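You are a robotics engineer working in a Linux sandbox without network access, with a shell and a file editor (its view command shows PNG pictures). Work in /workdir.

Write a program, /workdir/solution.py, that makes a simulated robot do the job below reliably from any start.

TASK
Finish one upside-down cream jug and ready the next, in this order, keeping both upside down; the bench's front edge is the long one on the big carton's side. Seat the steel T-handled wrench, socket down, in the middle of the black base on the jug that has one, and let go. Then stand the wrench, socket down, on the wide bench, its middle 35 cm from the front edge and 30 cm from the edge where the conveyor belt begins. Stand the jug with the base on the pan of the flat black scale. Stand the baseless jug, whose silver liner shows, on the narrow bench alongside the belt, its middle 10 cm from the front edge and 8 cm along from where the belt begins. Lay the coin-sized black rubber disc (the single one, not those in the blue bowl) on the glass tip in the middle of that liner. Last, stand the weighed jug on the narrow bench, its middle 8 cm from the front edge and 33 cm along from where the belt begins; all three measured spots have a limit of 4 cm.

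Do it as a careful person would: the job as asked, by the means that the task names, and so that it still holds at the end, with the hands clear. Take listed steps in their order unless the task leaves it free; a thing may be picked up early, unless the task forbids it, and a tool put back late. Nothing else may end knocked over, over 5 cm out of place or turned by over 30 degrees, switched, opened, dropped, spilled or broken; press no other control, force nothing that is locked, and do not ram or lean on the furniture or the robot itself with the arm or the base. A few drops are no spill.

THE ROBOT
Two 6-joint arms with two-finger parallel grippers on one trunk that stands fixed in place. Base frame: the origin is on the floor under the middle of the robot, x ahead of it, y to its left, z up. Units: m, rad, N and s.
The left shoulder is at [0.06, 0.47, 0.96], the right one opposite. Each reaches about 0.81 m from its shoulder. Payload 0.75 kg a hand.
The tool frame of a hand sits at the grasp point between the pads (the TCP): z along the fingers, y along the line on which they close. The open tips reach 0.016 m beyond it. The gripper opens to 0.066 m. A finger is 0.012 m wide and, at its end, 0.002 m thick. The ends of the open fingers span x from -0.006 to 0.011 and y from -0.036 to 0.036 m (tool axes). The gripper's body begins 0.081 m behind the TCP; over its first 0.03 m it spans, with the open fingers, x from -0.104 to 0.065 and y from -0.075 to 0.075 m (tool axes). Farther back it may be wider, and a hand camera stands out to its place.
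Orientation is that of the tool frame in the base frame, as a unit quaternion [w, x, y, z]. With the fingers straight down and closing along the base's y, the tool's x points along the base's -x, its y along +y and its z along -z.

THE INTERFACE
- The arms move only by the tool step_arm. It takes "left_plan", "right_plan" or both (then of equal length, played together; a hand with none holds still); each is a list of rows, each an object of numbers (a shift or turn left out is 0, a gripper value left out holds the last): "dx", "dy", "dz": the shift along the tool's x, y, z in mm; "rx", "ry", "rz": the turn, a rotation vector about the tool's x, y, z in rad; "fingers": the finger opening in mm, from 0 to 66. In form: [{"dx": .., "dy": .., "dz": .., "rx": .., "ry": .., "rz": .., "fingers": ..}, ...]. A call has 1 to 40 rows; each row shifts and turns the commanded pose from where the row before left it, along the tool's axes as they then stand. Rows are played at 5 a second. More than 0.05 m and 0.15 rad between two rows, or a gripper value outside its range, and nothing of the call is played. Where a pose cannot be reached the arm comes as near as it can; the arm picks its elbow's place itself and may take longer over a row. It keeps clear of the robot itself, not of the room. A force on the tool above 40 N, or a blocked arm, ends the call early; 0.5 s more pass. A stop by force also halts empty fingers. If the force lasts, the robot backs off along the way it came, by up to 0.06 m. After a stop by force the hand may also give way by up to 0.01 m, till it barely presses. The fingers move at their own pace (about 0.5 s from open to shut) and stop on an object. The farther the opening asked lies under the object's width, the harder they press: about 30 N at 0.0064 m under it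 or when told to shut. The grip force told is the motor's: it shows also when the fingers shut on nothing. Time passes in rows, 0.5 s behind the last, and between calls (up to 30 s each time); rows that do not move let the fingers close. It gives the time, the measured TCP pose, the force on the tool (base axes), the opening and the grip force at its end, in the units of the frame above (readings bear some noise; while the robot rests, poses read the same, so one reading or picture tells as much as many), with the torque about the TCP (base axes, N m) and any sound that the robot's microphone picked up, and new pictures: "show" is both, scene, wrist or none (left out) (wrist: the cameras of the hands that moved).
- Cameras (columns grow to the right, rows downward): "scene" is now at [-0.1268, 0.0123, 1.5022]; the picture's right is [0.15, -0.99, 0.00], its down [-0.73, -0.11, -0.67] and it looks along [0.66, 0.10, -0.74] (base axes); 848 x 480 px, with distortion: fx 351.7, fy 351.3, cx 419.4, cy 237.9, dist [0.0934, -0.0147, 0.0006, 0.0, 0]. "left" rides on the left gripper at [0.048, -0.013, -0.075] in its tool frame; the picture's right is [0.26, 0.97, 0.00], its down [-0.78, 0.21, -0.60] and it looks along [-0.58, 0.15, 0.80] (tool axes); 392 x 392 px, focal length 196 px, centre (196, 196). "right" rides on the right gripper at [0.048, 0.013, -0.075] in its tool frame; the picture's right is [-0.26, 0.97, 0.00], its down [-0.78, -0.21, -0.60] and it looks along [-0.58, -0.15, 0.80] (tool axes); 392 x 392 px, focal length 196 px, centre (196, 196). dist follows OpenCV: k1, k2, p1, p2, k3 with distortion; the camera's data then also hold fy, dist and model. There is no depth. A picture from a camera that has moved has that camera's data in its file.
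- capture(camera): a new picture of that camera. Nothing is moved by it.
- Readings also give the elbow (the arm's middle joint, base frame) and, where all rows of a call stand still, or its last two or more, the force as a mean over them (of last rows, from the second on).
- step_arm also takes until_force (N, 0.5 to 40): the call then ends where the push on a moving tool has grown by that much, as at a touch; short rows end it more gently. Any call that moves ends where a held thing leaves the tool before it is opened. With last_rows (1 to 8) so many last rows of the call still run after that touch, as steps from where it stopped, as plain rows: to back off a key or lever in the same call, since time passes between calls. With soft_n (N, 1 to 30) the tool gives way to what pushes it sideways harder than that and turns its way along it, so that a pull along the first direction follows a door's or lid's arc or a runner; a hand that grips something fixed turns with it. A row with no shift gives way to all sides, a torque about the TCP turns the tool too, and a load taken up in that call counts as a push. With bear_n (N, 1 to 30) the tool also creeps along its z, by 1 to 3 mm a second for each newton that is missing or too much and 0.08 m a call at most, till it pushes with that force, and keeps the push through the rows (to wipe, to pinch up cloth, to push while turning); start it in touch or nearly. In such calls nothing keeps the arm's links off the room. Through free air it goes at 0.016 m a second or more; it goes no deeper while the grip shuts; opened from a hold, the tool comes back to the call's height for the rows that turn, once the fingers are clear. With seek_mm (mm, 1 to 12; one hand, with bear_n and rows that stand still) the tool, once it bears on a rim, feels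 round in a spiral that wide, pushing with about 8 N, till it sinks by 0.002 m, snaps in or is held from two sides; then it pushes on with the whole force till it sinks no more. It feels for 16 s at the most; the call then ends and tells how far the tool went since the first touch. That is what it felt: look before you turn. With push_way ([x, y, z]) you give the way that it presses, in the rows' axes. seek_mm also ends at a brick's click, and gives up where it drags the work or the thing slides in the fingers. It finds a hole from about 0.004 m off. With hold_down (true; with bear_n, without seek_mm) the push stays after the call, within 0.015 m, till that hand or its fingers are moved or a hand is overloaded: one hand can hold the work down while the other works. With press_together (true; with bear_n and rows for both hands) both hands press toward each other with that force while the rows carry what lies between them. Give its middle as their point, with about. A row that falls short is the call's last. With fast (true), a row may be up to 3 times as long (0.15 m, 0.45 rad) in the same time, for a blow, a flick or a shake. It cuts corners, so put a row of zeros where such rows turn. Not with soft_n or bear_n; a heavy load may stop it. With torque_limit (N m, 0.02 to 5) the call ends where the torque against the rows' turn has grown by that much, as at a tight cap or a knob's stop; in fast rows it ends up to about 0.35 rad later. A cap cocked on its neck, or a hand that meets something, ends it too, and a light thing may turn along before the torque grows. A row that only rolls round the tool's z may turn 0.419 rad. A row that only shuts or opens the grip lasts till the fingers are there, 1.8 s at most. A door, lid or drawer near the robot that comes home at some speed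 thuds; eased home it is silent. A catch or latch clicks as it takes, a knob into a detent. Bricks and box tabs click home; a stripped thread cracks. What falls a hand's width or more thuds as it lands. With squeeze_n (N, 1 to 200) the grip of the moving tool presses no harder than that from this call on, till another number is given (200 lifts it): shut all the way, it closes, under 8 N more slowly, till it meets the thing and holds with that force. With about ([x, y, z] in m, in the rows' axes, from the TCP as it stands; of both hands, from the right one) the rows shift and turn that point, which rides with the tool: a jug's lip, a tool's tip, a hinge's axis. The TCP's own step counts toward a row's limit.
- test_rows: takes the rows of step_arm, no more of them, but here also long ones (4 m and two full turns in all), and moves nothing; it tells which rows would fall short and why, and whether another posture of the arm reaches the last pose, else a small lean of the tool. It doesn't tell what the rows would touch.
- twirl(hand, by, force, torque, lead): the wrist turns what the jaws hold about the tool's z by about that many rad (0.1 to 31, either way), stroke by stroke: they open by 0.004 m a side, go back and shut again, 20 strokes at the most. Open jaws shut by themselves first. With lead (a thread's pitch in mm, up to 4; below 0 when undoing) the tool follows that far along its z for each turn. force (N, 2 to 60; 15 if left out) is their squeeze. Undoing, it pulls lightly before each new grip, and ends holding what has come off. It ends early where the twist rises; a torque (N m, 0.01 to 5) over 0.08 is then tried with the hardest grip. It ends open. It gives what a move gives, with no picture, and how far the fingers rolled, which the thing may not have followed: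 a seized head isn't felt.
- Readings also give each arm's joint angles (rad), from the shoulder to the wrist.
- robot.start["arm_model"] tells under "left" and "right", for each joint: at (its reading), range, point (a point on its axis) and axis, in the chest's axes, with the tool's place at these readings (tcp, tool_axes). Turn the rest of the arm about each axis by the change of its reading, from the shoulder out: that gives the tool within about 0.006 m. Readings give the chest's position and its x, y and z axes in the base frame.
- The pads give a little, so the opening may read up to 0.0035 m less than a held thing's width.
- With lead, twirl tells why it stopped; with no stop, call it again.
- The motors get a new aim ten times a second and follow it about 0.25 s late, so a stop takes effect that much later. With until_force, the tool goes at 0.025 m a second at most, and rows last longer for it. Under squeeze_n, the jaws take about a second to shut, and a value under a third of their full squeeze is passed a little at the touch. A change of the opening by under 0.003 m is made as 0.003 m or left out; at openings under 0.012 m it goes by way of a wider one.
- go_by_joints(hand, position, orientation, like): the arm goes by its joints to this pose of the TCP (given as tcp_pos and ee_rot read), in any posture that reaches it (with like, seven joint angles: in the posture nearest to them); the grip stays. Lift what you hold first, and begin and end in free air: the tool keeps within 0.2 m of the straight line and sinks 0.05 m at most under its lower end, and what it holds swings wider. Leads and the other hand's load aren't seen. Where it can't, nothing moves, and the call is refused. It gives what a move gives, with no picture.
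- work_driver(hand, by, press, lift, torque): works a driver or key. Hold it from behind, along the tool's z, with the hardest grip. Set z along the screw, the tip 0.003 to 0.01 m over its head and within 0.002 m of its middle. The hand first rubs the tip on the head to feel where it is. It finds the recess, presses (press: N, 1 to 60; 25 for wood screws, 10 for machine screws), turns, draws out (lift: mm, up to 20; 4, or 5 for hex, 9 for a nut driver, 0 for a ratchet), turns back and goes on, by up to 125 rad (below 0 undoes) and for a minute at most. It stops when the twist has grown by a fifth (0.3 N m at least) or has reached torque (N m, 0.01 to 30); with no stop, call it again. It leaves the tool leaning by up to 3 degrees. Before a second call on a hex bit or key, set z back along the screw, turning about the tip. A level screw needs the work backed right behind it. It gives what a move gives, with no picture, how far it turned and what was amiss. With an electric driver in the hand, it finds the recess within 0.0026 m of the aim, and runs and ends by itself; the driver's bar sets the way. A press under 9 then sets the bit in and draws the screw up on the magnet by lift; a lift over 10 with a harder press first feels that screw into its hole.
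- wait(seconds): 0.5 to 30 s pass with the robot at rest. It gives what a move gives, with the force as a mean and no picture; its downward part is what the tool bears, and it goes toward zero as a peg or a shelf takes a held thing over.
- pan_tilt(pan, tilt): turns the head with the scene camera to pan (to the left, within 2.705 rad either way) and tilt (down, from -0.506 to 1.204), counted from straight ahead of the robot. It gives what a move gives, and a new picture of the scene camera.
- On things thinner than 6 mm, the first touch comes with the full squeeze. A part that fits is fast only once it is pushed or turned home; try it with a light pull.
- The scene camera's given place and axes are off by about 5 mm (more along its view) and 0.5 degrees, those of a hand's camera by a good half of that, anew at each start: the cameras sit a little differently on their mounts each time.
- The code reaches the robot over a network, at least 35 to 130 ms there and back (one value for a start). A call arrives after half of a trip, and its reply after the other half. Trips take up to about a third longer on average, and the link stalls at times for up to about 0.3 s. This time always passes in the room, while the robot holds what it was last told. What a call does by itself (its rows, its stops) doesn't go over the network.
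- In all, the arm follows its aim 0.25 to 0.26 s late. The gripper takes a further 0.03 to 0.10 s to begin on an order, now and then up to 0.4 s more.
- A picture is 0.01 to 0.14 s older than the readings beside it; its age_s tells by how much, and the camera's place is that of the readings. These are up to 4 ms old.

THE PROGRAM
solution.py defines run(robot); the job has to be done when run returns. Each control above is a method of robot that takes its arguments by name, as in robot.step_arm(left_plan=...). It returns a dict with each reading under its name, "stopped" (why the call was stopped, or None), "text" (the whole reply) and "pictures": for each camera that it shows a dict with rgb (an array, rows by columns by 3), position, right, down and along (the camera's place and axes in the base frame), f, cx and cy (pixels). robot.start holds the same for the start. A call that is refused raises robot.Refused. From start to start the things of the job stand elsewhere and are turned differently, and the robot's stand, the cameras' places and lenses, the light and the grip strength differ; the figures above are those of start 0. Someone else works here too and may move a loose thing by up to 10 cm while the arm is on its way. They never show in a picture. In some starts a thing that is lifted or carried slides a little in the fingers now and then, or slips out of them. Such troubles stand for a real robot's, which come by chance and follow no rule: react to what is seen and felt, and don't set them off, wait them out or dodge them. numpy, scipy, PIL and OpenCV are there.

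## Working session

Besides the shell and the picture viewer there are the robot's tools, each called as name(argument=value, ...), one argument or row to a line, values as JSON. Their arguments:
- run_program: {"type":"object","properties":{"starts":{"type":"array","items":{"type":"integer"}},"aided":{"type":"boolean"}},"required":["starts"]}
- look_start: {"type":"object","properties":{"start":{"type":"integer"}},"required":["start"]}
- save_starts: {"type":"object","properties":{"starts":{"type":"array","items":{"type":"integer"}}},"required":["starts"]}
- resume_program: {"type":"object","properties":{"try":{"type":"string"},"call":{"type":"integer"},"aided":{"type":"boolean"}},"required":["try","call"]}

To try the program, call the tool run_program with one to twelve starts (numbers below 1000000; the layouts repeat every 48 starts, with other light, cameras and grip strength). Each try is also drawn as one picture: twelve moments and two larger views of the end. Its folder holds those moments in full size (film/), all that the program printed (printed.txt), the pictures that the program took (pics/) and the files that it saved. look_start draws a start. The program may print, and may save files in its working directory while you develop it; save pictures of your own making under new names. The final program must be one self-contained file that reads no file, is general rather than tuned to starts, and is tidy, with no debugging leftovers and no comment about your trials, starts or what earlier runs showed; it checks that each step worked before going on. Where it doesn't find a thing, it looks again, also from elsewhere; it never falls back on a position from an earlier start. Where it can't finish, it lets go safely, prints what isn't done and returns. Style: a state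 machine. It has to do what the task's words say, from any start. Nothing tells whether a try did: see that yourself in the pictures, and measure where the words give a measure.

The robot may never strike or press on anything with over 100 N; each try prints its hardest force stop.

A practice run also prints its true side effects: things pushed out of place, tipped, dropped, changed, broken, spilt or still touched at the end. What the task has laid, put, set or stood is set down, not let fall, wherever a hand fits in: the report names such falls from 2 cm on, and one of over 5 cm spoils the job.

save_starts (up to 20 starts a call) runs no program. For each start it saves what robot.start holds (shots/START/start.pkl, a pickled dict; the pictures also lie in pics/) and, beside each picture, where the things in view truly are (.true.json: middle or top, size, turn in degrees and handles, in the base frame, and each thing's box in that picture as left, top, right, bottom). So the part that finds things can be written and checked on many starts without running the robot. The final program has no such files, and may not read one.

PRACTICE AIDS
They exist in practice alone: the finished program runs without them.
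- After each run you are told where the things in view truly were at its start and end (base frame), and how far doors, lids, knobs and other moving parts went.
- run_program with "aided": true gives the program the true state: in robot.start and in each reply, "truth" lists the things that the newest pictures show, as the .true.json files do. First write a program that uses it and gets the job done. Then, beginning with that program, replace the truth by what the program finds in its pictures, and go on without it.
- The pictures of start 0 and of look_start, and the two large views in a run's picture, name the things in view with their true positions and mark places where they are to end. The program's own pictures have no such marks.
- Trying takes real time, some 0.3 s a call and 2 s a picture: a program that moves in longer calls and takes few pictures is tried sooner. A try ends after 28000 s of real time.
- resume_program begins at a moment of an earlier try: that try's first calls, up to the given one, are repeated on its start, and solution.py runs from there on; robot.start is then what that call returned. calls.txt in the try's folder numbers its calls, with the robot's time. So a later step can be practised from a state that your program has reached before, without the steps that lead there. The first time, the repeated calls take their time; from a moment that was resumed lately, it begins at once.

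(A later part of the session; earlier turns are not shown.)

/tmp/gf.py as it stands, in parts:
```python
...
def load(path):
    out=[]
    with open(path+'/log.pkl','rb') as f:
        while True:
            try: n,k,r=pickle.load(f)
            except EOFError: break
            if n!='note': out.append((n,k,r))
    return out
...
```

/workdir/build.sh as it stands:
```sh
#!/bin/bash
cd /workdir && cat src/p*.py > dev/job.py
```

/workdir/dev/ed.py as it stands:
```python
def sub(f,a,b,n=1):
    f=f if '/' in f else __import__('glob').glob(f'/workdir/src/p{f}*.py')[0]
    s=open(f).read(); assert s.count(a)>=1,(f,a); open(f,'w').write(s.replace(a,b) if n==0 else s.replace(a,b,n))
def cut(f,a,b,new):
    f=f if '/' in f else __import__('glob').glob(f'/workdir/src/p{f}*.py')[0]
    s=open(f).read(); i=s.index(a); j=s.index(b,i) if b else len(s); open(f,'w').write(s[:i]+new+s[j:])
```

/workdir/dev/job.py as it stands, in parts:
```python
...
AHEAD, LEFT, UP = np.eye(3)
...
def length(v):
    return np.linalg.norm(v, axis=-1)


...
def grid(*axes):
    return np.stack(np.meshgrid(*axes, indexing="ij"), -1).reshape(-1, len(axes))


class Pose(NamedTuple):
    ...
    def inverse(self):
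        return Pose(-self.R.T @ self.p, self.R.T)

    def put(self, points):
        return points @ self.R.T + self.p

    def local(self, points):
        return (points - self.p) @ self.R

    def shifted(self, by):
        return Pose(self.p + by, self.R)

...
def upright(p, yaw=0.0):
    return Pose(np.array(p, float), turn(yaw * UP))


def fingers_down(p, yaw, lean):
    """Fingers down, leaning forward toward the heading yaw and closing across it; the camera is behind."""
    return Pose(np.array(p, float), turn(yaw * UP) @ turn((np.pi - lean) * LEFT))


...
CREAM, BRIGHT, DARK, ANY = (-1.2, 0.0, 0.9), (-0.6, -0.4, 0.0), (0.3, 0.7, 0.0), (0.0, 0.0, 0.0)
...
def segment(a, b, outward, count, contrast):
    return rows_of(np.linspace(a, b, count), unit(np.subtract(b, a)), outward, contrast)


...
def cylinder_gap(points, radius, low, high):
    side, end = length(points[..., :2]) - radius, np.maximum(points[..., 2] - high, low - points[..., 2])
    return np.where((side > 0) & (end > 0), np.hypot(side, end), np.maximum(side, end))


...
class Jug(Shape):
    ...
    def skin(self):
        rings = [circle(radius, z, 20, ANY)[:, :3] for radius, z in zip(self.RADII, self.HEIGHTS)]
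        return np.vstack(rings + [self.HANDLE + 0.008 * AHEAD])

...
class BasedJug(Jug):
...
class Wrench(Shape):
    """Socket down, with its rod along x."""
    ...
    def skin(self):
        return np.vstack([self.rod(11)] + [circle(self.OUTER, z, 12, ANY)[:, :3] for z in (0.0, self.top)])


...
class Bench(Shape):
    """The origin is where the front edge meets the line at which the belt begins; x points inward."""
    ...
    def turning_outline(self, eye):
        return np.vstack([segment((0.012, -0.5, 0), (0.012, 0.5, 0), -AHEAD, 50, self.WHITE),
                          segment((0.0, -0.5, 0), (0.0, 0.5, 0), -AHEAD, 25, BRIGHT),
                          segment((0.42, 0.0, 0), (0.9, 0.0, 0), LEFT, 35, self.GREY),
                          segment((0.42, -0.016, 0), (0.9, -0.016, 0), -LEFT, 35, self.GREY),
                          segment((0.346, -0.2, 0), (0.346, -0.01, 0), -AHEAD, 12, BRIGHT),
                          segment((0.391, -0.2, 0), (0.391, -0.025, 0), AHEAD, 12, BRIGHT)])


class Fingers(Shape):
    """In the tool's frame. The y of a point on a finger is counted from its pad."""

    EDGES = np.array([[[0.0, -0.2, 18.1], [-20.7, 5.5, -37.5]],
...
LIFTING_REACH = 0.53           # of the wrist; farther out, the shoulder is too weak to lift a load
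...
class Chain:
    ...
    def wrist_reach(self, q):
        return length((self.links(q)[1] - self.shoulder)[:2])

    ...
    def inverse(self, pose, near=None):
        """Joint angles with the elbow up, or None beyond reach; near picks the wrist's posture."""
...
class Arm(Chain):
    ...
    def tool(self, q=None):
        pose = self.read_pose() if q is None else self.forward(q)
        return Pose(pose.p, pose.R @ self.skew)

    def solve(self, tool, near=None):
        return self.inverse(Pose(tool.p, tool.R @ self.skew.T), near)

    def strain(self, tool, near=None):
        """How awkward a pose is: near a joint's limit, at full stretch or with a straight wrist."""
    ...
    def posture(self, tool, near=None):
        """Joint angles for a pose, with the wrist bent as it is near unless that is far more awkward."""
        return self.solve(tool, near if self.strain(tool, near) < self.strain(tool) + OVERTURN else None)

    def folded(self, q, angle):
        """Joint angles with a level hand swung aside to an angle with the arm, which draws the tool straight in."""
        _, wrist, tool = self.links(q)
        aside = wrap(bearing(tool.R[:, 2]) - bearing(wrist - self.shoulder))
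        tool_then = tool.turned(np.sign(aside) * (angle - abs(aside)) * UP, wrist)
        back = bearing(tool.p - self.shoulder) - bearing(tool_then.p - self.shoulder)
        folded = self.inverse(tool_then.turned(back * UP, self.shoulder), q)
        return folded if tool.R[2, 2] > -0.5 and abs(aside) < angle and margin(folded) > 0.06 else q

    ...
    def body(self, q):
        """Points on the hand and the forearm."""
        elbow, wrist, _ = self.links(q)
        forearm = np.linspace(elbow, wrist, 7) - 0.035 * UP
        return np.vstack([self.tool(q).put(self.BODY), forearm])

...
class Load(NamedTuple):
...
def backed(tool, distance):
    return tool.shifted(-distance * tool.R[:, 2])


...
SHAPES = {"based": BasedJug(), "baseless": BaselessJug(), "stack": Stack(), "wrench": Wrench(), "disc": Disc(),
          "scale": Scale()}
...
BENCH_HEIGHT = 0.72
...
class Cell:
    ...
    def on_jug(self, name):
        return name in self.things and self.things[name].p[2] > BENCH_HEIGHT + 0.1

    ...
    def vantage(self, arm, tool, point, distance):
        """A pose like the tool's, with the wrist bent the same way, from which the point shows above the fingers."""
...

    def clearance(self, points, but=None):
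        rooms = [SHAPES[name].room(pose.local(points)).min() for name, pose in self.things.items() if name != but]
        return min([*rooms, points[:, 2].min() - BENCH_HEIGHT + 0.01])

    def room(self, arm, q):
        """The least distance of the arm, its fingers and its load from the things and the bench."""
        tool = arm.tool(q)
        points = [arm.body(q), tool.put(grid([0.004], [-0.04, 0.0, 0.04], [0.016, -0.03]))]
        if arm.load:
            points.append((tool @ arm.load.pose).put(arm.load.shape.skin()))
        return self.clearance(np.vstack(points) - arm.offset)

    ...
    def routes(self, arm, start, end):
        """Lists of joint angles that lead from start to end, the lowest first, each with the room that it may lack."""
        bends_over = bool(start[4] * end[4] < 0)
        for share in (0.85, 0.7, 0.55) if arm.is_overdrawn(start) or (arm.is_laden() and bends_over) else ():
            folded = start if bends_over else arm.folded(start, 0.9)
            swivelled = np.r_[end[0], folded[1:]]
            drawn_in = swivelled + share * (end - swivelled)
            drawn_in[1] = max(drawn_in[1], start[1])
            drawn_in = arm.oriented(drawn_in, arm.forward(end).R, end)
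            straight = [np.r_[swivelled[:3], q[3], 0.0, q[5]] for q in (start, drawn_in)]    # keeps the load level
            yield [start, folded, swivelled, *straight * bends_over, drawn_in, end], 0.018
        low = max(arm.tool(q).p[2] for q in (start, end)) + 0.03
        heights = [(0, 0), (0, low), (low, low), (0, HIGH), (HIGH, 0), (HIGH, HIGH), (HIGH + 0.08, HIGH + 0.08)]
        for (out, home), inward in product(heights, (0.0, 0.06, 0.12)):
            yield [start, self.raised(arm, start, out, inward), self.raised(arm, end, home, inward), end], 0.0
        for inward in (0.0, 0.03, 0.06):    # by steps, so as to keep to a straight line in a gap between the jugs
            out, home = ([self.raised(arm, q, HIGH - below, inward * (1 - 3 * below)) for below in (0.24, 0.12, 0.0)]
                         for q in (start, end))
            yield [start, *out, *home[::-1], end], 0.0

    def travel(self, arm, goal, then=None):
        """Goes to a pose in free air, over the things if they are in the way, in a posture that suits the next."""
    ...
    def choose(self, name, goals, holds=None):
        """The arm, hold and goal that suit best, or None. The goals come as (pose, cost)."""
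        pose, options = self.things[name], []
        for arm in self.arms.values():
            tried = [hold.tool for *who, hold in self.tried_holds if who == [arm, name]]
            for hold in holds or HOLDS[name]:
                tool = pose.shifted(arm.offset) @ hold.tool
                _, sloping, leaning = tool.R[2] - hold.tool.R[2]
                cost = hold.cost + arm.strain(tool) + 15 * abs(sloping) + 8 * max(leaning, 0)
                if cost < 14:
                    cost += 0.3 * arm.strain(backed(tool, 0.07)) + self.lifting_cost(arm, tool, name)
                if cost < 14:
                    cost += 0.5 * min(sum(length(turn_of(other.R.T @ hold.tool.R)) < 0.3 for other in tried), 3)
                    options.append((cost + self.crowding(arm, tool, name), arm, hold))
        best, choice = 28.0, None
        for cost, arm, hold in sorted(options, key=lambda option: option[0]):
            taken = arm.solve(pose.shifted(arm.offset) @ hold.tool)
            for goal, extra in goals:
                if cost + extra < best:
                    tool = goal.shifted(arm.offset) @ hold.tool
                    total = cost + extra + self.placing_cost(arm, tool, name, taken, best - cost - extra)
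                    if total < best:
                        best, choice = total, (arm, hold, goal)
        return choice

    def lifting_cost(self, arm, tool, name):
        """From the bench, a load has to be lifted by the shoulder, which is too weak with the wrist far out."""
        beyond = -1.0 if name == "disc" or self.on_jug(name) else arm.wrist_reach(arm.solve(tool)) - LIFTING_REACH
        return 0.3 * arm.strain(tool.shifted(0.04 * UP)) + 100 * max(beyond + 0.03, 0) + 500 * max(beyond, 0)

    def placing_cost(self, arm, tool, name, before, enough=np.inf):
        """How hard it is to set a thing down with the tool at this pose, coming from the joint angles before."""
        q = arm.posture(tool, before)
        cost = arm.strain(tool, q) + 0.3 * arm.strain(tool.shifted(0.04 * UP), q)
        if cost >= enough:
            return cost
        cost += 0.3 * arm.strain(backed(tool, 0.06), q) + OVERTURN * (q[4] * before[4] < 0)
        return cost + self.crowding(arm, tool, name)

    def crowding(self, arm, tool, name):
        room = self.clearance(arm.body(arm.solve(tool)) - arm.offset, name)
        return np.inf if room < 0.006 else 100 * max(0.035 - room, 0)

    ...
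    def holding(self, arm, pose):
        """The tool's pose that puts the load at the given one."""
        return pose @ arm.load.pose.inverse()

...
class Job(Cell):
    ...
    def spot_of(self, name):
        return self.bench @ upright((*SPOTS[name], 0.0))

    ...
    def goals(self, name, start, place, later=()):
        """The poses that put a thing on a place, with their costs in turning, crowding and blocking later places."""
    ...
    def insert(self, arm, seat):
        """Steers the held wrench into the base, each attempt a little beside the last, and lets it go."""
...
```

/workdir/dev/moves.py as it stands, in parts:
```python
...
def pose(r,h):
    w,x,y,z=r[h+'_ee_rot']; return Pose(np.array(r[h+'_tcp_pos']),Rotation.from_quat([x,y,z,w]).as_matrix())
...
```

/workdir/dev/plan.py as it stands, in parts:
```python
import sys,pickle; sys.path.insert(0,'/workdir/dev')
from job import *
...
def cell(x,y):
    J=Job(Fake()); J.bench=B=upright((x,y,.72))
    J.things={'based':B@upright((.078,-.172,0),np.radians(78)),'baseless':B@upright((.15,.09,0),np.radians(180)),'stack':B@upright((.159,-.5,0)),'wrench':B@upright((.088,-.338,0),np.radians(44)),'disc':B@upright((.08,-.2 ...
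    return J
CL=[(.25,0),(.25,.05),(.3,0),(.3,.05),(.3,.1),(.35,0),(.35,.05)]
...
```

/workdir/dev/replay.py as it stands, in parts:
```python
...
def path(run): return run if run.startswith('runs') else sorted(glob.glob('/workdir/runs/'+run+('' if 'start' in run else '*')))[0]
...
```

```bash
cd /workdir && sed -n 69,98p src/p1*.py; PYTHONPATH=dev python3 - <<'E'
from ed import *
sub('1','''                          segment((0.391, -0.2, 0), (0.391, -0.025, 0), AHEAD, 12, BRIGHT)])
''','''                          segment((0.391, -0.2, 0), (0.391, -0.025, 0), AHEAD, 12, BRIGHT)])

    def room(self, points):
        """The distance from the wooden jig that is screwed to it."""
        return cylinder_gap(points - [0.44, 0.645, 0.0], 0.15, 0.0, 0.14)
''')
sub('5','''        return min([*rooms, points[:, 2].min() - BENCH_HEIGHT + 0.01])''','''        if self.bench:
            rooms.append(Bench().room(self.bench.local(points)).min())
        return min([*rooms, points[:, 2].min() - BENCH_HEIGHT + 0.01])''')
sub('5','''                    cost += 0.3 * arm.strain(backed(tool, 0.07)) + self.lifting_cost(arm, tool, name)
''','''                    cost += 0.3 * arm.strain(backed(tool, 0.07)) + self.lifting_cost(arm, tool, name, hold)
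''')
cut('5','''    def lifting_cost(''','''    def placing_cost(''','''    def lifting_cost(self, arm, tool, name, hold):
        """From the bench, a load has to be lifted by the shoulder, which is too weak with the wrist far out.

        From a jug, the wrench should be carried near enough for the hand to reach the bench under it."""
        cost, q = 0.3 * arm.strain(tool.shifted(0.04 * UP)), arm.solve(tool)
        if name == "wrench" and self.on_jug(name):
            carried = arm.tool(arm.folded(q)) @ hold.tool.inverse()
            cost += 60 * max(length((carried.p - arm.shoulder)[:2]) - 0.62, 0)
        elif name != "disc":
            beyond = arm.wrist_reach(q) - LIFTING_REACH
            cost += 100 * max(beyond + 0.03, 0) + 500 * max(beyond, 0)
        return cost

''')
sub('5','arm.folded(start, 0.9)','arm.folded(start)')
sub('3','def folded(self, q, angle):','def folded(self, q, angle=0.9):')
E
./build.sh; ./py /tmp/rr.py 1; ./py dev/plan.py | cut -c1-130
```

```text
class Shape:
    """A thing in its own frame: the origin is under its axis, on what it stands on."""

    top = 0.0                  # height of the part that is seen best
    symmetry = 2 * np.pi       # the turn after which it looks the same
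    middle = np.zeros(3)       # the point that is put on a measured spot
    least_share = 0.45         # of its outline in view that must lie on edges of the picture
    least_count = 35           # of such points
    held_share = 0.58          # the same share, when it is seen in the fingers
    swings = np.linspace(-0.3, 0.3, 11)    # by which it may turn between the pads
    slide = 0.015              # by which it may shift there

    def flare(self, eye):
        """By how much a thin bright rim seems wider on each side."""
        return 0.002 * min(length(eye - self.top * UP), 0.4)

    def dense(self, count, eye):
        """The number of points on a line: more of them from close by, where only a part is in view."""
        return int(count * np.clip(0.3 / length(eye - self.top * UP), 1, 2.5))

    def round_outline(self, eye):
        return NO_OUTLINE

    def turning_outline(self, eye):
        return NO_OUTLINE

    def hulls(self, eye):
        """Sets of points whose hulls together cover it."""
        return [self.round_outline(eye)[:, :3], self.turning_outline(eye)[:, :3]]

0.25 0 left z [0.12, -0.97, -0.22] vant [ 52.  13. 108. 116.  33. -32.] take [56. 37. 70. 96. 27. -8.] goal [  0.  52. 102. 135.  58. -66.]
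   rows 43 max tilt 4 z_up -0.22 -0.16 room 0.010 straight rows 0 [  0.  45. 105. 133.  55. -62.] mid reach [69. 64. 64. 64. 64. 64. 61. 57.]
    jjjjDDDDD..
0.25 0.05 left z [0.27, -0.94, -0.22] vant [ 55.   3. 122. -43. -28. 129.] take [ 55.  28.  87. -59. -21. 147.] goal [ 12.  48. 117.  14. -62.  90.]
   rows 46 max tilt 16 z_up -0.22 0.04 room 0.020 straight rows 0 [ 12.  40. 119.  15. -58.  89.] mid reach [65. 59. 58. 58. 58. 61. 62. 58.]
    jjjjjDDDDD.D
0.3 0 left z [0.27, -0.94, -0.22] vant [ 53.  14. 106. 127.  26. -41.] take [54. 41. 63. 92. 20. -3.] goal [  3.  55.  93. 146.  49. -68.]
   rows 41 max tilt 6 z_up -0.23 -0.11 room 0.017 straight rows 0 [  3.  49.  96. 144.  47. -66.] mid reach [71. 65. 65. 65. 65. 66. 64.]
    jjjjXDDDD..
0.3 0.05 left z [0.4, -0.89, -0.22] vant [ 56.   5. 119. -24. -23. 112.] take [ 54.  31.  81. -52. -15. 141.] goal [  7.  52. 102.   1. -51.  91.]
   rows 45 max tilt 13 z_up -0.22 -0.00 room 0.020 straight rows 0 [  7.  45. 105.   1. -48.  91.] mid reach [67. 61. 59. 59. 59. 63. 65. 62.]
    jjDDXDDjDD..
0.3 0.1 left z [0.4, -0.89, -0.22] vant [ 51.  -1. 127. -34. -27. 120.] take [ 50.  25.  92. -49. -20. 135.] goal [ -0.  52. 103.  -7. -52.  95.]
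   rows 45 max tilt 1 z_up -0.22 -0.21 room 0.026 straight rows 0 [ -0.  45. 106.  -8. -48.  96.] mid reach [63. 60. 54. 48. 48. 53. 58. 59.]
    jjXjDDDDD...
0.35 0 left z [0.39, -0.86, -0.32] vant [ 56.  17. 105. -18. -23. 107.] take [53. 48. 48. 43. 18. 48.] goal [  2.  62.  69. 119.  37. -44.]
   rows 40 max tilt 5 z_up -0.39 -0.24 room 0.002 straight rows 0 [  2.  57.  72. 115.  36. -39.] mid reach [74. 66. 66. 66. 66. 68. 68.]
    jjjDjjDD..
0.35 0.05 left z [0.65, -0.73, -0.22] vant [  68.    9.  107. -123.   23.   38.] take [ 68.  39.  68. -99.  19.  12.] goal [  25.   63.   72. -125.   45.   52.]
   rows 41 max tilt 2 z_up -0.22 -0.18 room 0.011 straight rows 0 [  25.   58.   75. -122.   43.   48.] mid reach [69. 63. 63. 63. 63. 63. 67.]
    jjDjjDDD...
0.25 0
  wrench   right [ 22.  12. 139.  20.  16. -40.] s 0.265 r 0.31 -> [50. -0. 98. -4. 69. 18.] s 0.441 r 0.40
  wrench   left  [56. 37. 70. 96. 27. -8.] s 0.528 r 0.70 -> [  0.  52. 102. -45. -58. 114.] s 0.425 r 0.57
  based    right [ 55.   4. 100.  -1.  67.   5.] s 0.434 r 0.40 -> [ 31.  18.  77.   3.  77. -20.] s 0.508 r 0.48
  baseless left  [39. 16. 94.  4. 44. -8.] s 0.454 r 0.51 -> [ 61.  32.  68. -18.  60.  45.] s 0.533 r 0.58
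  disc     right [ 37.  25. 130.   7.  13. -14.] s 0.309 r 0.35 -> [53. 22. 79. -2. 67.  9.] s 0.502 r 0.50
  based    right [ 31.  18.  77.   3.  77. -20.] s 0.508 r 0.48 -> [ 33. -18. 124.   3.  66. -18.] s 0.336 r 0.28
0.25 0.05
  wrench   right [ 31.  15. 135.  11.  17. -22.] s 0.287 r 0.34 -> [55.  7. 88. -6. 71. 23.] s 0.473 r 0.44
  wrench   left  [ 55.  28.  87. -59. -21. 147.] s 0.477 r 0.65 -> [ 12.  48. 117.  14. -62.  90.] s 0.368 r 0.54
  based    right [60.  7. 98. -3. 58. 11.] s 0.440 r 0.44 -> [ 35.  18.  79.   5.  67. -17.] s 0.502 r 0.50
  baseless left  [ 37.  10. 100.  -5.  53.  17.] s 0.432 r 0.45 -> [ 58.  28.  73. -14.  67.  51.] s 0.519 r 0.53
  disc     right [ 39.  28. 125.  39.  16. -73.] s 0.330 r 0.38 -> [55. 26. 74.  2. 63. -5.] s 0.517 r 0.54
  based    right [ 35.  18.  79.   5.  67. -17.] s 0.502 r 0.50 -> [ 40. -18. 125.   4.  56. -12.] s 0.330 r 0.31
0.3 0
  wrench   right [ 19.  18. 129.  17.  21. -41.] s 0.312 r 0.36 -> [44.  6. 90. -3. 70. 12.] s 0.469 r 0.44
  wrench   left  [54. 41. 63. 92. 20. -3.] s 0.545 r 0.72 -> [  3.  55.  93. -34. -49. 112.] s 0.458 r 0.62
  based    right [ 49.   5. 101.   0.  57.  -1.] s 0.430 r 0.43 -> [ 26.  21.  74.   7.  69. -26.] s 0.518 r 0.52
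  baseless left  [ 34.  19.  93.  11.  35. -18.] s 0.460 r 0.54 -> [ 55.  35.  67. -16.  47.  29.] s 0.535 r 0.62
  disc     right [ 29.  29. 124.  35.  15. -64.] s 0.335 r 0.39 -> [ 47.  24.  77.   4.  62. -15.] s 0.510 r 0.53
  based    right [ 26.  21.  74.   7.  69. -26.] s 0.518 r 0.52 -> [ 25. -15. 122.   9.  57. -29.] s 0.342 r 0.32
0.3 0.05
  wrench   right [ 27.  20. 125.  11.  22. -27.] s 0.331 r 0.38 -> [49. 13. 80. -4. 73. 17.] s 0.499 r 0.47
  wrench   left  [ 54.  31.  81. -52. -15. 141.] s 0.498 r 0.68 -> [  7.  52. 102.   1. -51.  91.] s 0.425 r 0.60
  based    right [ 54.   7. 100.  -2.  47.   5.] s 0.432 r 0.47 -> [ 30.  20.  77.  10.  58. -23.] s 0.509 r 0.54
  baseless left  [34. 13. 99. -7. 43. 16.] s 0.438 r 0.49 -> [ 53.  30.  72. -15.  57.  37.] s 0.524 r 0.57
  disc     right [ 38.  31. 119.   9.  13. -15.] s 0.358 r 0.42 -> [52. 32. 64. -2. 67.  8.] s 0.543 r 0.57
  based    right [26. 21. 76. -5. 57. 12.] s 0.512 r 0.55 -> [ 24. -14. 124.  -5.  45.  11.] s 0.335 r 0.35
0.3 0.1
  wrench   right [ 34.  22. 123.  13.  15. -23.] s 0.338 r 0.41 -> [54. 18. 75. -8. 69. 23.] s 0.515 r 0.51
  wrench   left  [ 50.  25.  92. -49. -20. 135.] s 0.460 r 0.64 -> [ -0.  52. 103.  -7. -52.  95.] s 0.422 r 0.60
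  based    right [58. 14. 90. -4. 50. 10.] s 0.469 r 0.51 -> [ 35.  26.  68.   7.  61. -17.] s 0.533 r 0.57
  baseless left  [27. 13. 96. -2. 54.  6.] s 0.447 r 0.47 -> [48. 27. 74. -8. 63. 28.] s 0.516 r 0.54
  disc     right [ 53.  36. 111. -52.  26.  99.] s 0.390 r 0.45 -> [56. 35. 61. -5. 59. 13.] s 0.549 r 0.60
  based    right [ 35.  26.  68.   7.  61. -17.] s 0.533 r 0.57 -> [ 40.  -9. 119.   6.  45. -13.] s 0.356 r 0.38
0.35 0
  wrench   right [ 15.  22. 122.  29.  20. -56.] s 0.343 r 0.40 -> [40. 10. 86. -3. 64.  8.] s 0.481 r 0.48
  wrench   left  [53. 48. 48. 43. 18. 48.] s 0.576 r 0.75 -> [  2.  62.  69. -61. -37. 136.] s 0.530 r 0.68
  based    right [ 44.   6. 101.   4.  47.  -9.] s 0.428 r 0.46 -> [ 22.  25.  69.  13.  63. -32.] s 0.529 r 0.56
  baseless left  [ 37.  22.  89. -13.  37.  22.] s 0.472 r 0.56 -> [ 54.  42.  55. -21.  55.  39.] s 0.563 r 0.64
  disc     right [ 27.  32. 115.  18.  17. -34.] s 0.373 r 0.43 -> [44. 31. 65.  0. 66. -1.] s 0.539 r 0.56
  based    right [ 22.  25.  69.  13.  63. -32.] s 0.529 r 0.56 -> [ 18. -10. 120.  18.  49. -41.] s 0.352 r 0.36
0.35 0.05
  wrench   right [ 22.  24. 119.  22.  20. -41.] s 0.359 r 0.42 -> [45. 17. 76. -4. 67. 13.] s 0.510 r 0.51
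  wrench   left  [ 68.  39.  68. -99.  19.  12.] s 0.533 r 0.71 -> [  25.   63.   72.   55.  -45. -128.] s 0.523 r 0.67
  based    right [ 48.   8. 101.   2.  36.  -3.] s 0.428 r 0.50 -> [ 26.  25.  74.  17.  51. -31.] s 0.518 r 0.58
  baseless left  [31. 17. 96. -9. 33. 15.] s 0.446 r 0.53 -> [ 50.  32.  71. -21.  47.  38.] s 0.525 r 0.60
  disc     right [ 27.  36. 111.  52.  24. -94.] s 0.392 r 0.45 -> [48. 33. 65. -2. 57.  4.] s 0.541 r 0.60
  based    right [24. 25. 73. -6. 48. 10.] s 0.521 r 0.59 -> [ 20. -10. 123.  -5.  33.   8.] s 0.341 r 0.40
```

```bash
cd /workdir && PYTHONPATH=dev python3 - <<'E'
from ed import *
sub('5','''        return np.inf if room < 0.006 else 100 * max(0.035 - room, 0)''','''        return np.inf if room < 0.006 else 100 * max(0.035 - room, 0) + 300 * max(0.018 - room, 0)''')
E
./build.sh; cat > /tmp/rr.py <<'E'
import sys; sys.path.insert(0,'/workdir/dev')
from plan import *
rng=np.random.default_rng(0)
def rooms(J,arm,q):
    T=arm.tool(q); P=[arm.body(q),T.put(grid([0.004],[-.04,0,.04],[.016,-.03]))]
    if arm.load: P.append((T@arm.load.pose).put(arm.load.shape.skin()))
    P=np.vstack(P); return [SHAPES['baseless'].room(J.things['baseless'].local(P)).min(),Bench().room(J.bench.local(P)).min()+.02,P[:,2].min()-.72]
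for x,y in CL:
  for bl in ((.11,.075,180),(.19,.105,0),(.17,.085,180)):
    J=cell(x,y); J.things['baseless']=J.bench@upright((*bl[:2],0),np.radians(bl[2])); W=J.things['wrench']=J.things['based']@upright(BasedJug.SEAT*UP,np.pi/4+np.pi/2)
    arm,h,g=J.choose('wrench',J.goals('wrench',W,J.spot_of('wrench')))
    arm.mount=Pose(np.array([.048,-.013,-.075]),np.eye(3)); T=W@h.tool; V=J.vantage(arm,T,W.put(.06*UP),.22); qv=arm.solve(V,arm.solve(T)); qb=arm.solve(backed(T,.06),arm.solve(T)); q=arm.solve(T.shifted(.028*UP),arm.solve(T))
    qg=arm.posture(g@h.tool,q)
    print(x,y,'take',np.degrees(arm.solve(T)),'goal',np.degrees(qg),end=' ')
    J.things.pop('wrench'); arm.load=Load('wrench',Wrench(),h,h.tool.inverse(),W,.006,arm.sag)
    arm.joints=lambda:q; P=[]; Q=[]
    def swing(path,**k): Q[:]=path
    arm.swing=swing
    J.travel(arm,J.holding(arm,g.shifted(.04*UP)),then=J.holding(arm,g))
    P=[arm.tool(p)@arm.load.pose for p in Q]
    print('tilt %.0f'%np.degrees(np.arccos(min(p.R[2,2] for p in P))),'room',np.min([rooms(J,arm,p) for p in Q[3:]+[qg]],0)*1000,'str',sum(abs(p[4])<.17 for p in Q),'mid %.2f'%max(length((p.p-arm.shoulder)[:2]) for p in P[10:-8]),end=' ')
    arm.load=None; J.things['wrench']=g; q=arm.solve(backed(g@h.tool,.06),qg); print('back',np.array(rooms(J,arm,q))*1000,end=' ')
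    J.travel(arm,fingers_down((0.28,0.52,1.15),0,.1)); print('park',np.min([rooms(J,arm,p) for p in Q],0)*1000,'%.0f'%(1000*min(J.room(arm,p) for p in Q)),sum(abs(p[4])<.17 for p in Q))
E
./py /tmp/rr.py
```

```text
0.25 0 take [ 77.  40.  61. -68.  20. -17.] goal [  36.   56.   84. -107.   53.   50.] tilt 2 room [ 37. 143.   0.] str 0 mid 0.63 back [  3. 281.  37.] park [  5. 133.  41.] 5 0
0.25 0 take [56. 37. 70. 96. 27. -8.] goal [  0.  52. 102. 135.  58. -66.] tilt 4 room [30. 30.  0.] str 0 mid 0.64 back [201.  44.  20.] park [196.  44.  26.] 24 0
0.25 0 take [56. 37. 70. 96. 27. -8.] goal [  0.  52. 102. 135.  58. -66.] tilt 4 room [30. 30.  0.] str 0 mid 0.64 back [224.  44.  20.] park [219.  44.  26.] 24 0
0.25 0.05 take [  76.   31.   82.   63.  -20. -148.] goal [ 14.  49. 113. -15. -60. -85.] tilt 17 room [ 33. 104.  -0.] str 0 mid 0.63 back [ 81. 213.  22.] park [ 73. 213.  25.] 31 2
0.25 0.05 take [ 55.  28.  87. -59. -21. 147.] goal [ 12.  48. 117.  14. -62.  90.] tilt 16 room [ 28. 126.  -0.] str 0 mid 0.63 back [113. 183.  21.] park [104. 182.  27.] 32 3
0.25 0.05 take [ 55.  28.  87. -59. -21. 147.] goal [ 12.  48. 117.  14. -62.  90.] tilt 16 room [ 30. 126.  -0.] str 0 mid 0.63 back [135. 183.  21.] park [125. 182.  27.] 32 3
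0.3 0 take [ 72.  44.  55. -54.  17. -33.] goal [  33.   62.   70. -103.   49.   40.] tilt 4 room [ 30. 143.   0.] str 0 mid 0.64 back [  3. 281.  37.] park [  5. 141.  41.] 5 0
0.3 0 take [54. 41. 63. 92. 20. -3.] goal [  3.  55.  93. 146.  49. -68.] tilt 6 room [30. 50.  0.] str 0 mid 0.66 back [182.  69.  21.] park [144.  66.  26.] 32 0
0.3 0 take [54. 41. 63. 92. 20. -3.] goal [  3.  55.  93. 146.  49. -68.] tilt 6 room [30. 50.  0.] str 0 mid 0.66 back [206.  69.  21.] park [169.  66.  26.] 32 0
0.3 0.05 take [ 54.  31.  81. -52. -15. 141.] goal [  7.  52. 102.   1. -51.  91.] tilt 13 room [ 30. 105.   0.] str 0 mid 0.65 back [179. 151.  21.] park [168. 149.  24.] 32 4
0.3 0.05 take [ 54.  31.  81. -52. -15. 141.] goal [  7.  52. 102.   1. -51.  91.] tilt 13 room [ 30. 105.   0.] str 0 mid 0.65 back [131. 151.  21.] park [127. 149.  24.] 32 4
0.3 0.05 take [ 54.  31.  81. -52. -15. 141.] goal [  7.  52. 102.   1. -51.  91.] tilt 13 room [ 30. 105.   0.] str 0 mid 0.65 back [153. 151.  21.] park [148. 149.  24.] 32 4
0.3 0.1 take [ 50.  25.  92. -49. -20. 135.] goal [ -0.  52. 103.  -7. -52.  95.] tilt 1 room [ 47. 111.   0.] str 0 mid 0.58 back [179. 151.  21.] park [154. 148.  24.] 31 3
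0.3 0.1 take [ 50.  25.  92. -49. -20. 135.] goal [ -0.  52. 103.  -7. -52.  95.] tilt 1 room [ 51. 111.   0.] str 0 mid 0.58 back [131. 151.  21.] park [111. 148.  24.] 31 3
0.3 0.1 take [ 50.  25.  92. -49. -20. 135.] goal [ -0.  52. 103.  -7. -52.  95.] tilt 1 room [ 48. 111.   0.] str 0 mid 0.58 back [153. 151.  21.] park [133. 148.  24.] 31 3
0.35 0 take [53. 48. 48. 43. 18. 48.] goal [  2.  62.  69. 119.  37. -44.] tilt 5 room [30. 40. -0.] str 0 mid 0.68 back [247.  44.  36.] park [212.  44.  40.] 24 0
0.35 0 take [53. 48. 48. 43. 18. 48.] goal [  2.  62.  69. 119.  37. -44.] tilt 5 room [30. 40. -0.] str 0 mid 0.68 back [190.  44.  36.] park [161.  44.  40.] 24 0
0.35 0 take [53. 48. 48. 43. 18. 48.] goal [  2.  62.  69. 119.  37. -44.] tilt 5 room [30. 40. -0.] str 0 mid 0.68 back [215.  44.  36.] park [185.  44.  40.] 24 0
0.35 0.05 take [ 68.  39.  64. -71.  19. -17.] goal [  24.   61.   72. -118.   39.   44.] tilt 3 room [ 30. 127.   0.] str 0 mid 0.65 back [ 20. 282.  36.] park [ 22. 171.  39.] 19 0
0.35 0.05 take [ 49.  38.  70. 104.  16. -17.] goal [ -4.  65.  69. 120.  46. -48.] tilt 2 room [30. 41.  0.] str 0 mid 0.65 back [193.  45.  21.] park [141.  45.  25.] 25 0
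0.35 0.05 take [ 68.  39.  68. -99.  19.  12.] goal [  25.   63.   72. -125.   45.   52.] tilt 0 room [ 14. 128.   0.] str 0 mid 0.67 back [-27. 286.  21.] park [-24. 150.  25.] -24 0
```

```bash
cd /workdir && PYTHONPATH=dev python3 - <<'E'
from ed import *
sub('5','''        room = self.clearance(arm.body(arm.solve(tool)) - arm.offset, name)
''','''        """The cost of coming near the other things, at this pose or on the way in and out."""
        postures = [q for q in (arm.solve(tool), arm.solve(backed(tool, 0.06))) if q is not None]
        room = self.clearance(np.vstack([arm.body(q) for q in postures]) - arm.offset, name)
''')
E
./build.sh; ./py /tmp/rr.py;  ./py dev/plan.py | cut -c1-130 | grep -v left
```

```text
0.25 0 take [ 77.  40.  65. -95.  19.  10.] goal [  33.   54.   96. -135.   55.   69.] tilt 4 room [ 37. 128.   0.] str 0 mid 0.63 back [ 26. 267.  22.] park [ 26. 267.  28.] 26 0
0.25 0 take [56. 37. 70. 96. 27. -8.] goal [  0.  52. 102. 135.  58. -66.] tilt 4 room [30. 30.  0.] str 0 mid 0.64 back [201.  44.  20.] park [196.  44.  26.] 24 0
0.25 0 take [ 59.  35.  74. 111.  16. -21.] goal [  4.  51. 106. 150.  57. -74.] tilt 6 room [30. 48.  0.] str 0 mid 0.63 back [206.  69.  21.] park [193.  65.  24.] 31 0
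0.25 0.05 take [  76.   31.   82.   63.  -20. -148.] goal [ 14.  49. 113. -15. -60. -85.] tilt 17 room [ 33. 104.  -0.] str 0 mid 0.63 back [ 81. 213.  22.] park [ 73. 213.  25.] 31 2
0.25 0.05 take [ 55.  28.  87. -59. -21. 147.] goal [ 12.  48. 117.  14. -62.  90.] tilt 16 room [ 28. 126.  -0.] str 0 mid 0.63 back [113. 183.  21.] park [104. 182.  27.] 32 3
0.25 0.05 take [ 55.  28.  87. -59. -21. 147.] goal [ 12.  48. 117.  14. -62.  90.] tilt 16 room [ 30. 126.  -0.] str 0 mid 0.63 back [135. 183.  21.] park [125. 182.  27.] 32 3
0.3 0 take [ 74.  46.  54. -82.  26.  -4.] goal [  33.   61.   79. -120.   52.   52.] tilt 2 room [ 35. 128.   0.] str 0 mid 0.66 back [ 19. 286.  21.] park [ 20. 151.  25.] 11 0
0.3 0 take [54. 41. 63. 92. 20. -3.] goal [  3.  55.  93. 146.  49. -68.] tilt 6 room [30. 50.  0.] str 0 mid 0.66 back [182.  69.  21.] park [144.  66.  26.] 32 0
0.3 0 take [54. 41. 63. 92. 20. -3.] goal [  3.  55.  93. 146.  49. -68.] tilt 6 room [30. 50.  0.] str 0 mid 0.66 back [206.  69.  21.] park [169.  66.  26.] 32 0
0.3 0.05 take [ 54.  31.  81. -52. -15. 141.] goal [  7.  52. 102.   1. -51.  91.] tilt 13 room [ 30. 105.   0.] str 0 mid 0.65 back [179. 151.  21.] park [168. 149.  24.] 32 4
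0.3 0.05 take [ 54.  31.  81. -52. -15. 141.] goal [  7.  52. 102.   1. -51.  91.] tilt 13 room [ 30. 105.   0.] str 0 mid 0.65 back [131. 151.  21.] park [127. 149.  24.] 32 4
0.3 0.05 take [ 54.  31.  81. -52. -15. 141.] goal [  7.  52. 102.   1. -51.  91.] tilt 13 room [ 30. 105.   0.] str 0 mid 0.65 back [153. 151.  21.] park [148. 149.  24.] 32 4
0.3 0.1 take [ 50.  25.  92. -49. -20. 135.] goal [ -0.  52. 103.  -7. -52.  95.] tilt 1 room [ 47. 111.   0.] str 0 mid 0.58 back [179. 151.  21.] park [154. 148.  24.] 31 3
0.3 0.1 take [ 50.  25.  92. -49. -20. 135.] goal [ -0.  52. 103.  -7. -52.  95.] tilt 1 room [ 51. 111.   0.] str 0 mid 0.58 back [131. 151.  21.] park [111. 148.  24.] 31 3
0.3 0.1 take [ 50.  25.  92. -49. -20. 135.] goal [ -0.  52. 103.  -7. -52.  95.] tilt 1 room [ 48. 111.   0.] str 0 mid 0.58 back [153. 151.  21.] park [133. 148.  24.] 31 3
0.35 0 take [53. 48. 48. 43. 18. 48.] goal [  2.  62.  69. 119.  37. -44.] tilt 5 room [30. 40. -0.] str 0 mid 0.68 back [247.  44.  36.] park [212.  44.  40.] 24 0
0.35 0 take [53. 48. 48. 43. 18. 48.] goal [  2.  62.  69. 119.  37. -44.] tilt 5 room [30. 40. -0.] str 0 mid 0.68 back [190.  44.  36.] park [161.  44.  40.] 24 0
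0.35 0 take [53. 48. 48. 43. 18. 48.] goal [  2.  62.  69. 119.  37. -44.] tilt 5 room [30. 40. -0.] str 0 mid 0.68 back [215.  44.  36.] park [185.  44.  40.] 24 0
0.35 0.05 take [ 68.  39.  68. -99.  19.  12.] goal [  25.   63.   72. -125.   45.   52.] tilt 3 room [ 30. 127.   0.] str 0 mid 0.65 back [ 19. 286.  21.] park [ 20. 167.  25.] 14 0
0.35 0.05 take [ 49.  38.  70. 104.  16. -17.] goal [ -4.  65.  69. 120.  46. -48.] tilt 2 room [30. 41.  0.] str 0 mid 0.65 back [193.  45.  21.] park [141.  45.  25.] 25 0
0.35 0.05 take [ 49.  38.  70. 104.  16. -17.] goal [ -4.  65.  69. 120.  46. -48.] tilt 2 room [30. 41.  0.] str 0 mid 0.65 back [217.  45.  21.] park [163.  45.  25.] 25 0
0.25 0
  wrench   right [ 22.  12. 139.  20.  16. -40.] s 0.265 r 0.31 -> [50. -0. 98. -4. 69. 18.] s 0.441 r 0.40
  based    right [ 55.   4. 100.  -1.  67.   5.] s 0.434 r 0.40 -> [ 31.  18.  77.   3.  77. -20.] s 0.508 r 0.48
  disc     right [ 37.  25. 130.   7.  13. -14.] s 0.309 r 0.35 -> [53. 22. 79. -2. 67.  9.] s 0.502 r 0.50
  based    right [ 31.  18.  77.   3.  77. -20.] s 0.508 r 0.48 -> [ 33. -18. 124.   3.  66. -18.] s 0.336 r 0.28
0.25 0.05
  wrench   right [ 31.  15. 135.  11.  17. -22.] s 0.287 r 0.34 -> [55.  7. 88. -6. 71. 23.] s 0.473 r 0.44
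  based    right [60.  7. 98. -3. 58. 11.] s 0.440 r 0.44 -> [ 35.  18.  79.   5.  67. -17.] s 0.502 r 0.50
  disc     right [ 39.  28. 125.  39.  16. -73.] s 0.330 r 0.38 -> [55. 26. 74.  2. 63. -5.] s 0.517 r 0.54
  based    right [ 35.  18.  79.   5.  67. -17.] s 0.502 r 0.50 -> [ 40. -18. 125.   4.  56. -12.] s 0.330 r 0.31
0.3 0
  wrench   right [ 19.  18. 129.  17.  21. -41.] s 0.312 r 0.36 -> [44.  6. 90. -3. 70. 12.] s 0.469 r 0.44
  based    right [ 49.   5. 101.   0.  57.  -1.] s 0.430 r 0.43 -> [ 26.  21.  74.   7.  69. -26.] s 0.518 r 0.52
  disc     right [ 29.  29. 124.  35.  15. -64.] s 0.335 r 0.39 -> [ 47.  24.  77.   4.  62. -15.] s 0.510 r 0.53
  based    right [ 26.  21.  74.   7.  69. -26.] s 0.518 r 0.52 -> [ 25. -15. 122.   9.  57. -29.] s 0.342 r 0.32
0.3 0.05
  wrench   right [ 27.  20. 125.  11.  22. -27.] s 0.331 r 0.38 -> [49. 13. 80. -4. 73. 17.] s 0.499 r 0.47
  based    right [ 54.   7. 100.  -2.  47.   5.] s 0.432 r 0.47 -> [ 30.  20.  77.  10.  58. -23.] s 0.509 r 0.54
  disc     right [ 38.  31. 119.   9.  13. -15.] s 0.358 r 0.42 -> [52. 32. 64. -2. 67.  8.] s 0.543 r 0.57
  based    right [26. 21. 76. -5. 57. 12.] s 0.512 r 0.55 -> [ 24. -14. 124.  -5.  45.  11.] s 0.335 r 0.35
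0.3 0.1
  wrench   right [ 34.  22. 123.  13.  15. -23.] s 0.338 r 0.41 -> [54. 18. 75. -8. 69. 23.] s 0.515 r 0.51
  based    right [58. 14. 90. -4. 50. 10.] s 0.469 r 0.51 -> [ 35.  26.  68.   7.  61. -17.] s 0.533 r 0.57
  disc     right [ 53.  36. 111. -52.  26.  99.] s 0.390 r 0.45 -> [56. 35. 61. -5. 59. 13.] s 0.549 r 0.60
  based    right [ 35.  26.  68.   7.  61. -17.] s 0.533 r 0.57 -> [ 40.  -9. 119.   6.  45. -13.] s 0.356 r 0.38
0.35 0
  wrench   right [ 15.  22. 122.  29.  20. -56.] s 0.343 r 0.40 -> [40. 10. 86. -3. 64.  8.] s 0.481 r 0.48
  based    right [ 44.   6. 101.   4.  47.  -9.] s 0.428 r 0.46 -> [ 22.  25.  69.  13.  63. -32.] s 0.529 r 0.56
  disc     right [ 27.  32. 115.  18.  17. -34.] s 0.373 r 0.43 -> [44. 31. 65.  0. 66. -1.] s 0.539 r 0.56
  based    right [ 22.  25.  69.  13.  63. -32.] s 0.529 r 0.56 -> [ 18. -10. 120.  18.  49. -41.] s 0.352 r 0.36
0.35 0.05
  wrench   right [ 22.  24. 119.  22.  20. -41.] s 0.359 r 0.42 -> [45. 17. 76. -4. 67. 13.] s 0.510 r 0.51
  based    right [ 48.   8. 101.   2.  36.  -3.] s 0.428 r 0.50 -> [ 26.  25.  74.  17.  51. -31.] s 0.518 r 0.58
  disc     right [ 27.  36. 111.  52.  24. -94.] s 0.392 r 0.45 -> [48. 33. 65. -2. 57.  4.] s 0.541 r 0.60
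  based    right [24. 25. 73. -6. 48. 10.] s 0.521 r 0.59 -> [ 20. -10. 123.  -5.  33.   8.] s 0.341 r 0.40
```

```bash
cd /workdir && PYTHONPATH=dev python3 - <<'E'
from ed import *
cut('5','''    def clearance(self, points, but=None):''','''    def room(self, arm, q):''','''    def gaps(self, points, but=None):
        """How near the points come to each of the things, to the jig and to the bench."""
        gaps = [SHAPES[name].room(pose.local(points)).min() for name, pose in self.things.items() if name != but]
        if self.bench:
            gaps.append(Bench().room(self.bench.local(points)).min())
        return np.array([*gaps, points[:, 2].min() - BENCH_HEIGHT + 0.01])

    def clearance(self, points, but=None):
        return self.gaps(points, but).min()

''')
sub('5','''        room = self.clearance(np.vstack([arm.body(q) for q in postures]) - arm.offset, name)
        return np.inf if room < 0.006 else 100 * max(0.035 - room, 0) + 300 * max(0.018 - room, 0)''','''        gaps = self.gaps(np.vstack([arm.body(q) for q in postures]) - arm.offset, name)
        return np.inf if gaps.min() < 0.006 else np.interp(gaps, [0.006, 0.018, 0.035], [6.5, 1.7, 0.0]).sum()''')
E
./build.sh; ./py /tmp/rr.py;  ./py dev/plan.py | cut -c1-130 | grep 'baseless'
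```

```text
0.25 0 take [ 77.  40.  65. -95.  19.  10.] goal [  33.   54.   96. -135.   55.   69.] tilt 4 room [ 37. 128.   0.] str 0 mid 0.63 back [ 26. 267.  22.] park [ 26. 267.  28.] 26 0
0.25 0 take [ 59.  35.  74. 111.  16. -21.] goal [  4.  51. 106. 150.  57. -74.] tilt 6 room [30. 48.  0.] str 0 mid 0.63 back [182.  69.  21.] park [171.  65.  24.] 31 0
0.25 0 take [ 59.  35.  74. 111.  16. -21.] goal [  4.  51. 106. 150.  57. -74.] tilt 6 room [30. 48.  0.] str 0 mid 0.63 back [206.  69.  21.] park [193.  65.  24.] 31 0
0.25 0.05 take [  76.   31.   82.   63.  -20. -148.] goal [ 14.  49. 113. -15. -60. -85.] tilt 17 room [ 33. 104.  -0.] str 0 mid 0.63 back [ 81. 213.  22.] park [ 73. 213.  25.] 31 2
0.25 0.05 take [ 55.  28.  87. -59. -21. 147.] goal [ 12.  48. 117.  14. -62.  90.] tilt 16 room [ 28. 126.  -0.] str 0 mid 0.63 back [113. 183.  21.] park [104. 182.  27.] 32 3
0.25 0.05 take [  76.   31.   82.   63.  -20. -148.] goal [ 14.  49. 113. -15. -60. -85.] tilt 17 room [ 30. 104.  -0.] str 0 mid 0.63 back [ 66. 213.  22.] park [ 60. 213.  25.] 31 2
0.3 0 take [54. 42. 59. 65. 21. 25.] goal [  4.  53.  93. 142.  42. -63.] tilt 8 room [31. 51.  0.] str 0 mid 0.67 back [235.  67.  35.] park [200.  66.  40.] 32 0
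0.3 0 take [54. 41. 63. 92. 20. -3.] goal [  3.  55.  93. 146.  49. -68.] tilt 6 room [30. 50.  0.] str 0 mid 0.66 back [182.  69.  21.] park [144.  66.  26.] 32 0
0.3 0 take [54. 41. 63. 92. 20. -3.] goal [  3.  55.  93. 146.  49. -68.] tilt 6 room [30. 50.  0.] str 0 mid 0.66 back [206.  69.  21.] park [169.  66.  26.] 32 0
0.3 0.05 take [  70.   33.   77.   59.  -15. -145.] goal [ 12.  52. 101. -19. -52. -82.] tilt 18 room [ 30. 106.   0.] str 0 mid 0.66 back [ 81. 213.  22.] park [ 72. 213.  26.] 31 2
0.3 0.05 take [ 54.  31.  81. -52. -15. 141.] goal [  7.  52. 102.   1. -51.  91.] tilt 13 room [ 30. 105.   0.] str 0 mid 0.65 back [131. 151.  21.] park [127. 149.  24.] 32 4
0.3 0.05 take [ 54.  31.  81. -52. -15. 141.] goal [  7.  52. 102.   1. -51.  91.] tilt 13 room [ 30. 105.   0.] str 0 mid 0.65 back [153. 151.  21.] park [148. 149.  24.] 32 4
0.3 0.1 take [  71.   26.   89.   63.  -25. -147.] goal [  9.  51. 105. -12. -54. -87.] tilt 15 room [ 30. 104.   0.] str 0 mid 0.64 back [ 59. 231.  21.] park [ 46. 231.  25.] 32 3
0.3 0.1 take [ 50.  25.  92. -49. -20. 135.] goal [ -0.  52. 103.  -7. -52.  95.] tilt 1 room [ 51. 111.   0.] str 0 mid 0.58 back [131. 151.  21.] park [111. 148.  24.] 31 3
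0.3 0.1 take [ 50.  25.  92. -49. -20. 135.] goal [ -0.  52. 103.  -7. -52.  95.] tilt 1 room [ 48. 111.   0.] str 0 mid 0.58 back [153. 151.  21.] park [133. 148.  24.] 31 3
0.35 0 take [53. 48. 48. 43. 18. 48.] goal [  2.  62.  69. 119.  37. -44.] tilt 5 room [30. 40. -0.] str 0 mid 0.68 back [247.  44.  36.] park [212.  44.  40.] 24 0
0.35 0 take [50. 49. 48. 75. 24. 15.] goal [  3.  61.  78. 140.  42. -60.] tilt 7 room [30. 51.  0.] str 0 mid 0.70 back [182.  69.  21.] park [149.  68.  25.] 32 0
0.35 0 take [50. 49. 48. 75. 24. 15.] goal [  3.  61.  78. 140.  42. -60.] tilt 7 room [30. 51.  0.] str 0 mid 0.70 back [206.  69.  21.] park [171.  68.  25.] 32 0
0.35 0.05 take [  65.   37.   71.   57.   -9. -145.] goal [ 11.  57.  88. -23. -44. -77.] tilt 8 room [ 39. 100.   0.] str 27 mid 0.70 back [ 81. 213.  22.] park [ 70. 213.  26.] 32 3
0.35 0.05 take [46. 40. 66. 92. 27. -5.] goal [ -3.  61.  78. 133.  45. -56.] tilt 4 room [30. 53.  0.] str 0 mid 0.66 back [182.  69.  21.] park [131.  69.  25.] 32 0
0.35 0.05 take [  65.   37.   71.   57.   -9. -145.] goal [ 11.  57.  88. -23. -44. -77.] tilt 8 room [ 35. 100.   0.] str 27 mid 0.70 back [ 66. 213.  22.] park [ 59. 213.  26.] 32 3
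  baseless left  [39. 16. 94.  4. 44. -8.] s 0.454 r 0.51 -> [ 61.  32.  68. -18.  60.  45.] s 0.533 r 0.58
  baseless left  [ 37.  10. 100.  -5.  53.  17.] s 0.432 r 0.45 -> [ 58.  28.  73. -14.  67.  51.] s 0.519 r 0.53
  baseless left  [ 34.  19.  93.  11.  35. -18.] s 0.460 r 0.54 -> [ 55.  35.  67. -16.  47.  29.] s 0.535 r 0.62
  baseless left  [34. 13. 99. -7. 43. 16.] s 0.438 r 0.49 -> [ 53.  30.  72. -15.  57.  37.] s 0.524 r 0.57
  baseless left  [27. 13. 96. -2. 54.  6.] s 0.447 r 0.47 -> [48. 27. 74. -8. 63. 28.] s 0.516 r 0.54
  baseless left  [ 37.  22.  89. -13.  37.  22.] s 0.472 r 0.56 -> [ 54.  42.  55. -21.  55.  39.] s 0.563 r 0.64
  baseless left  [31. 17. 96. -9. 33. 15.] s 0.446 r 0.53 -> [ 50.  32.  71. -21.  47.  38.] s 0.525 r 0.60
```

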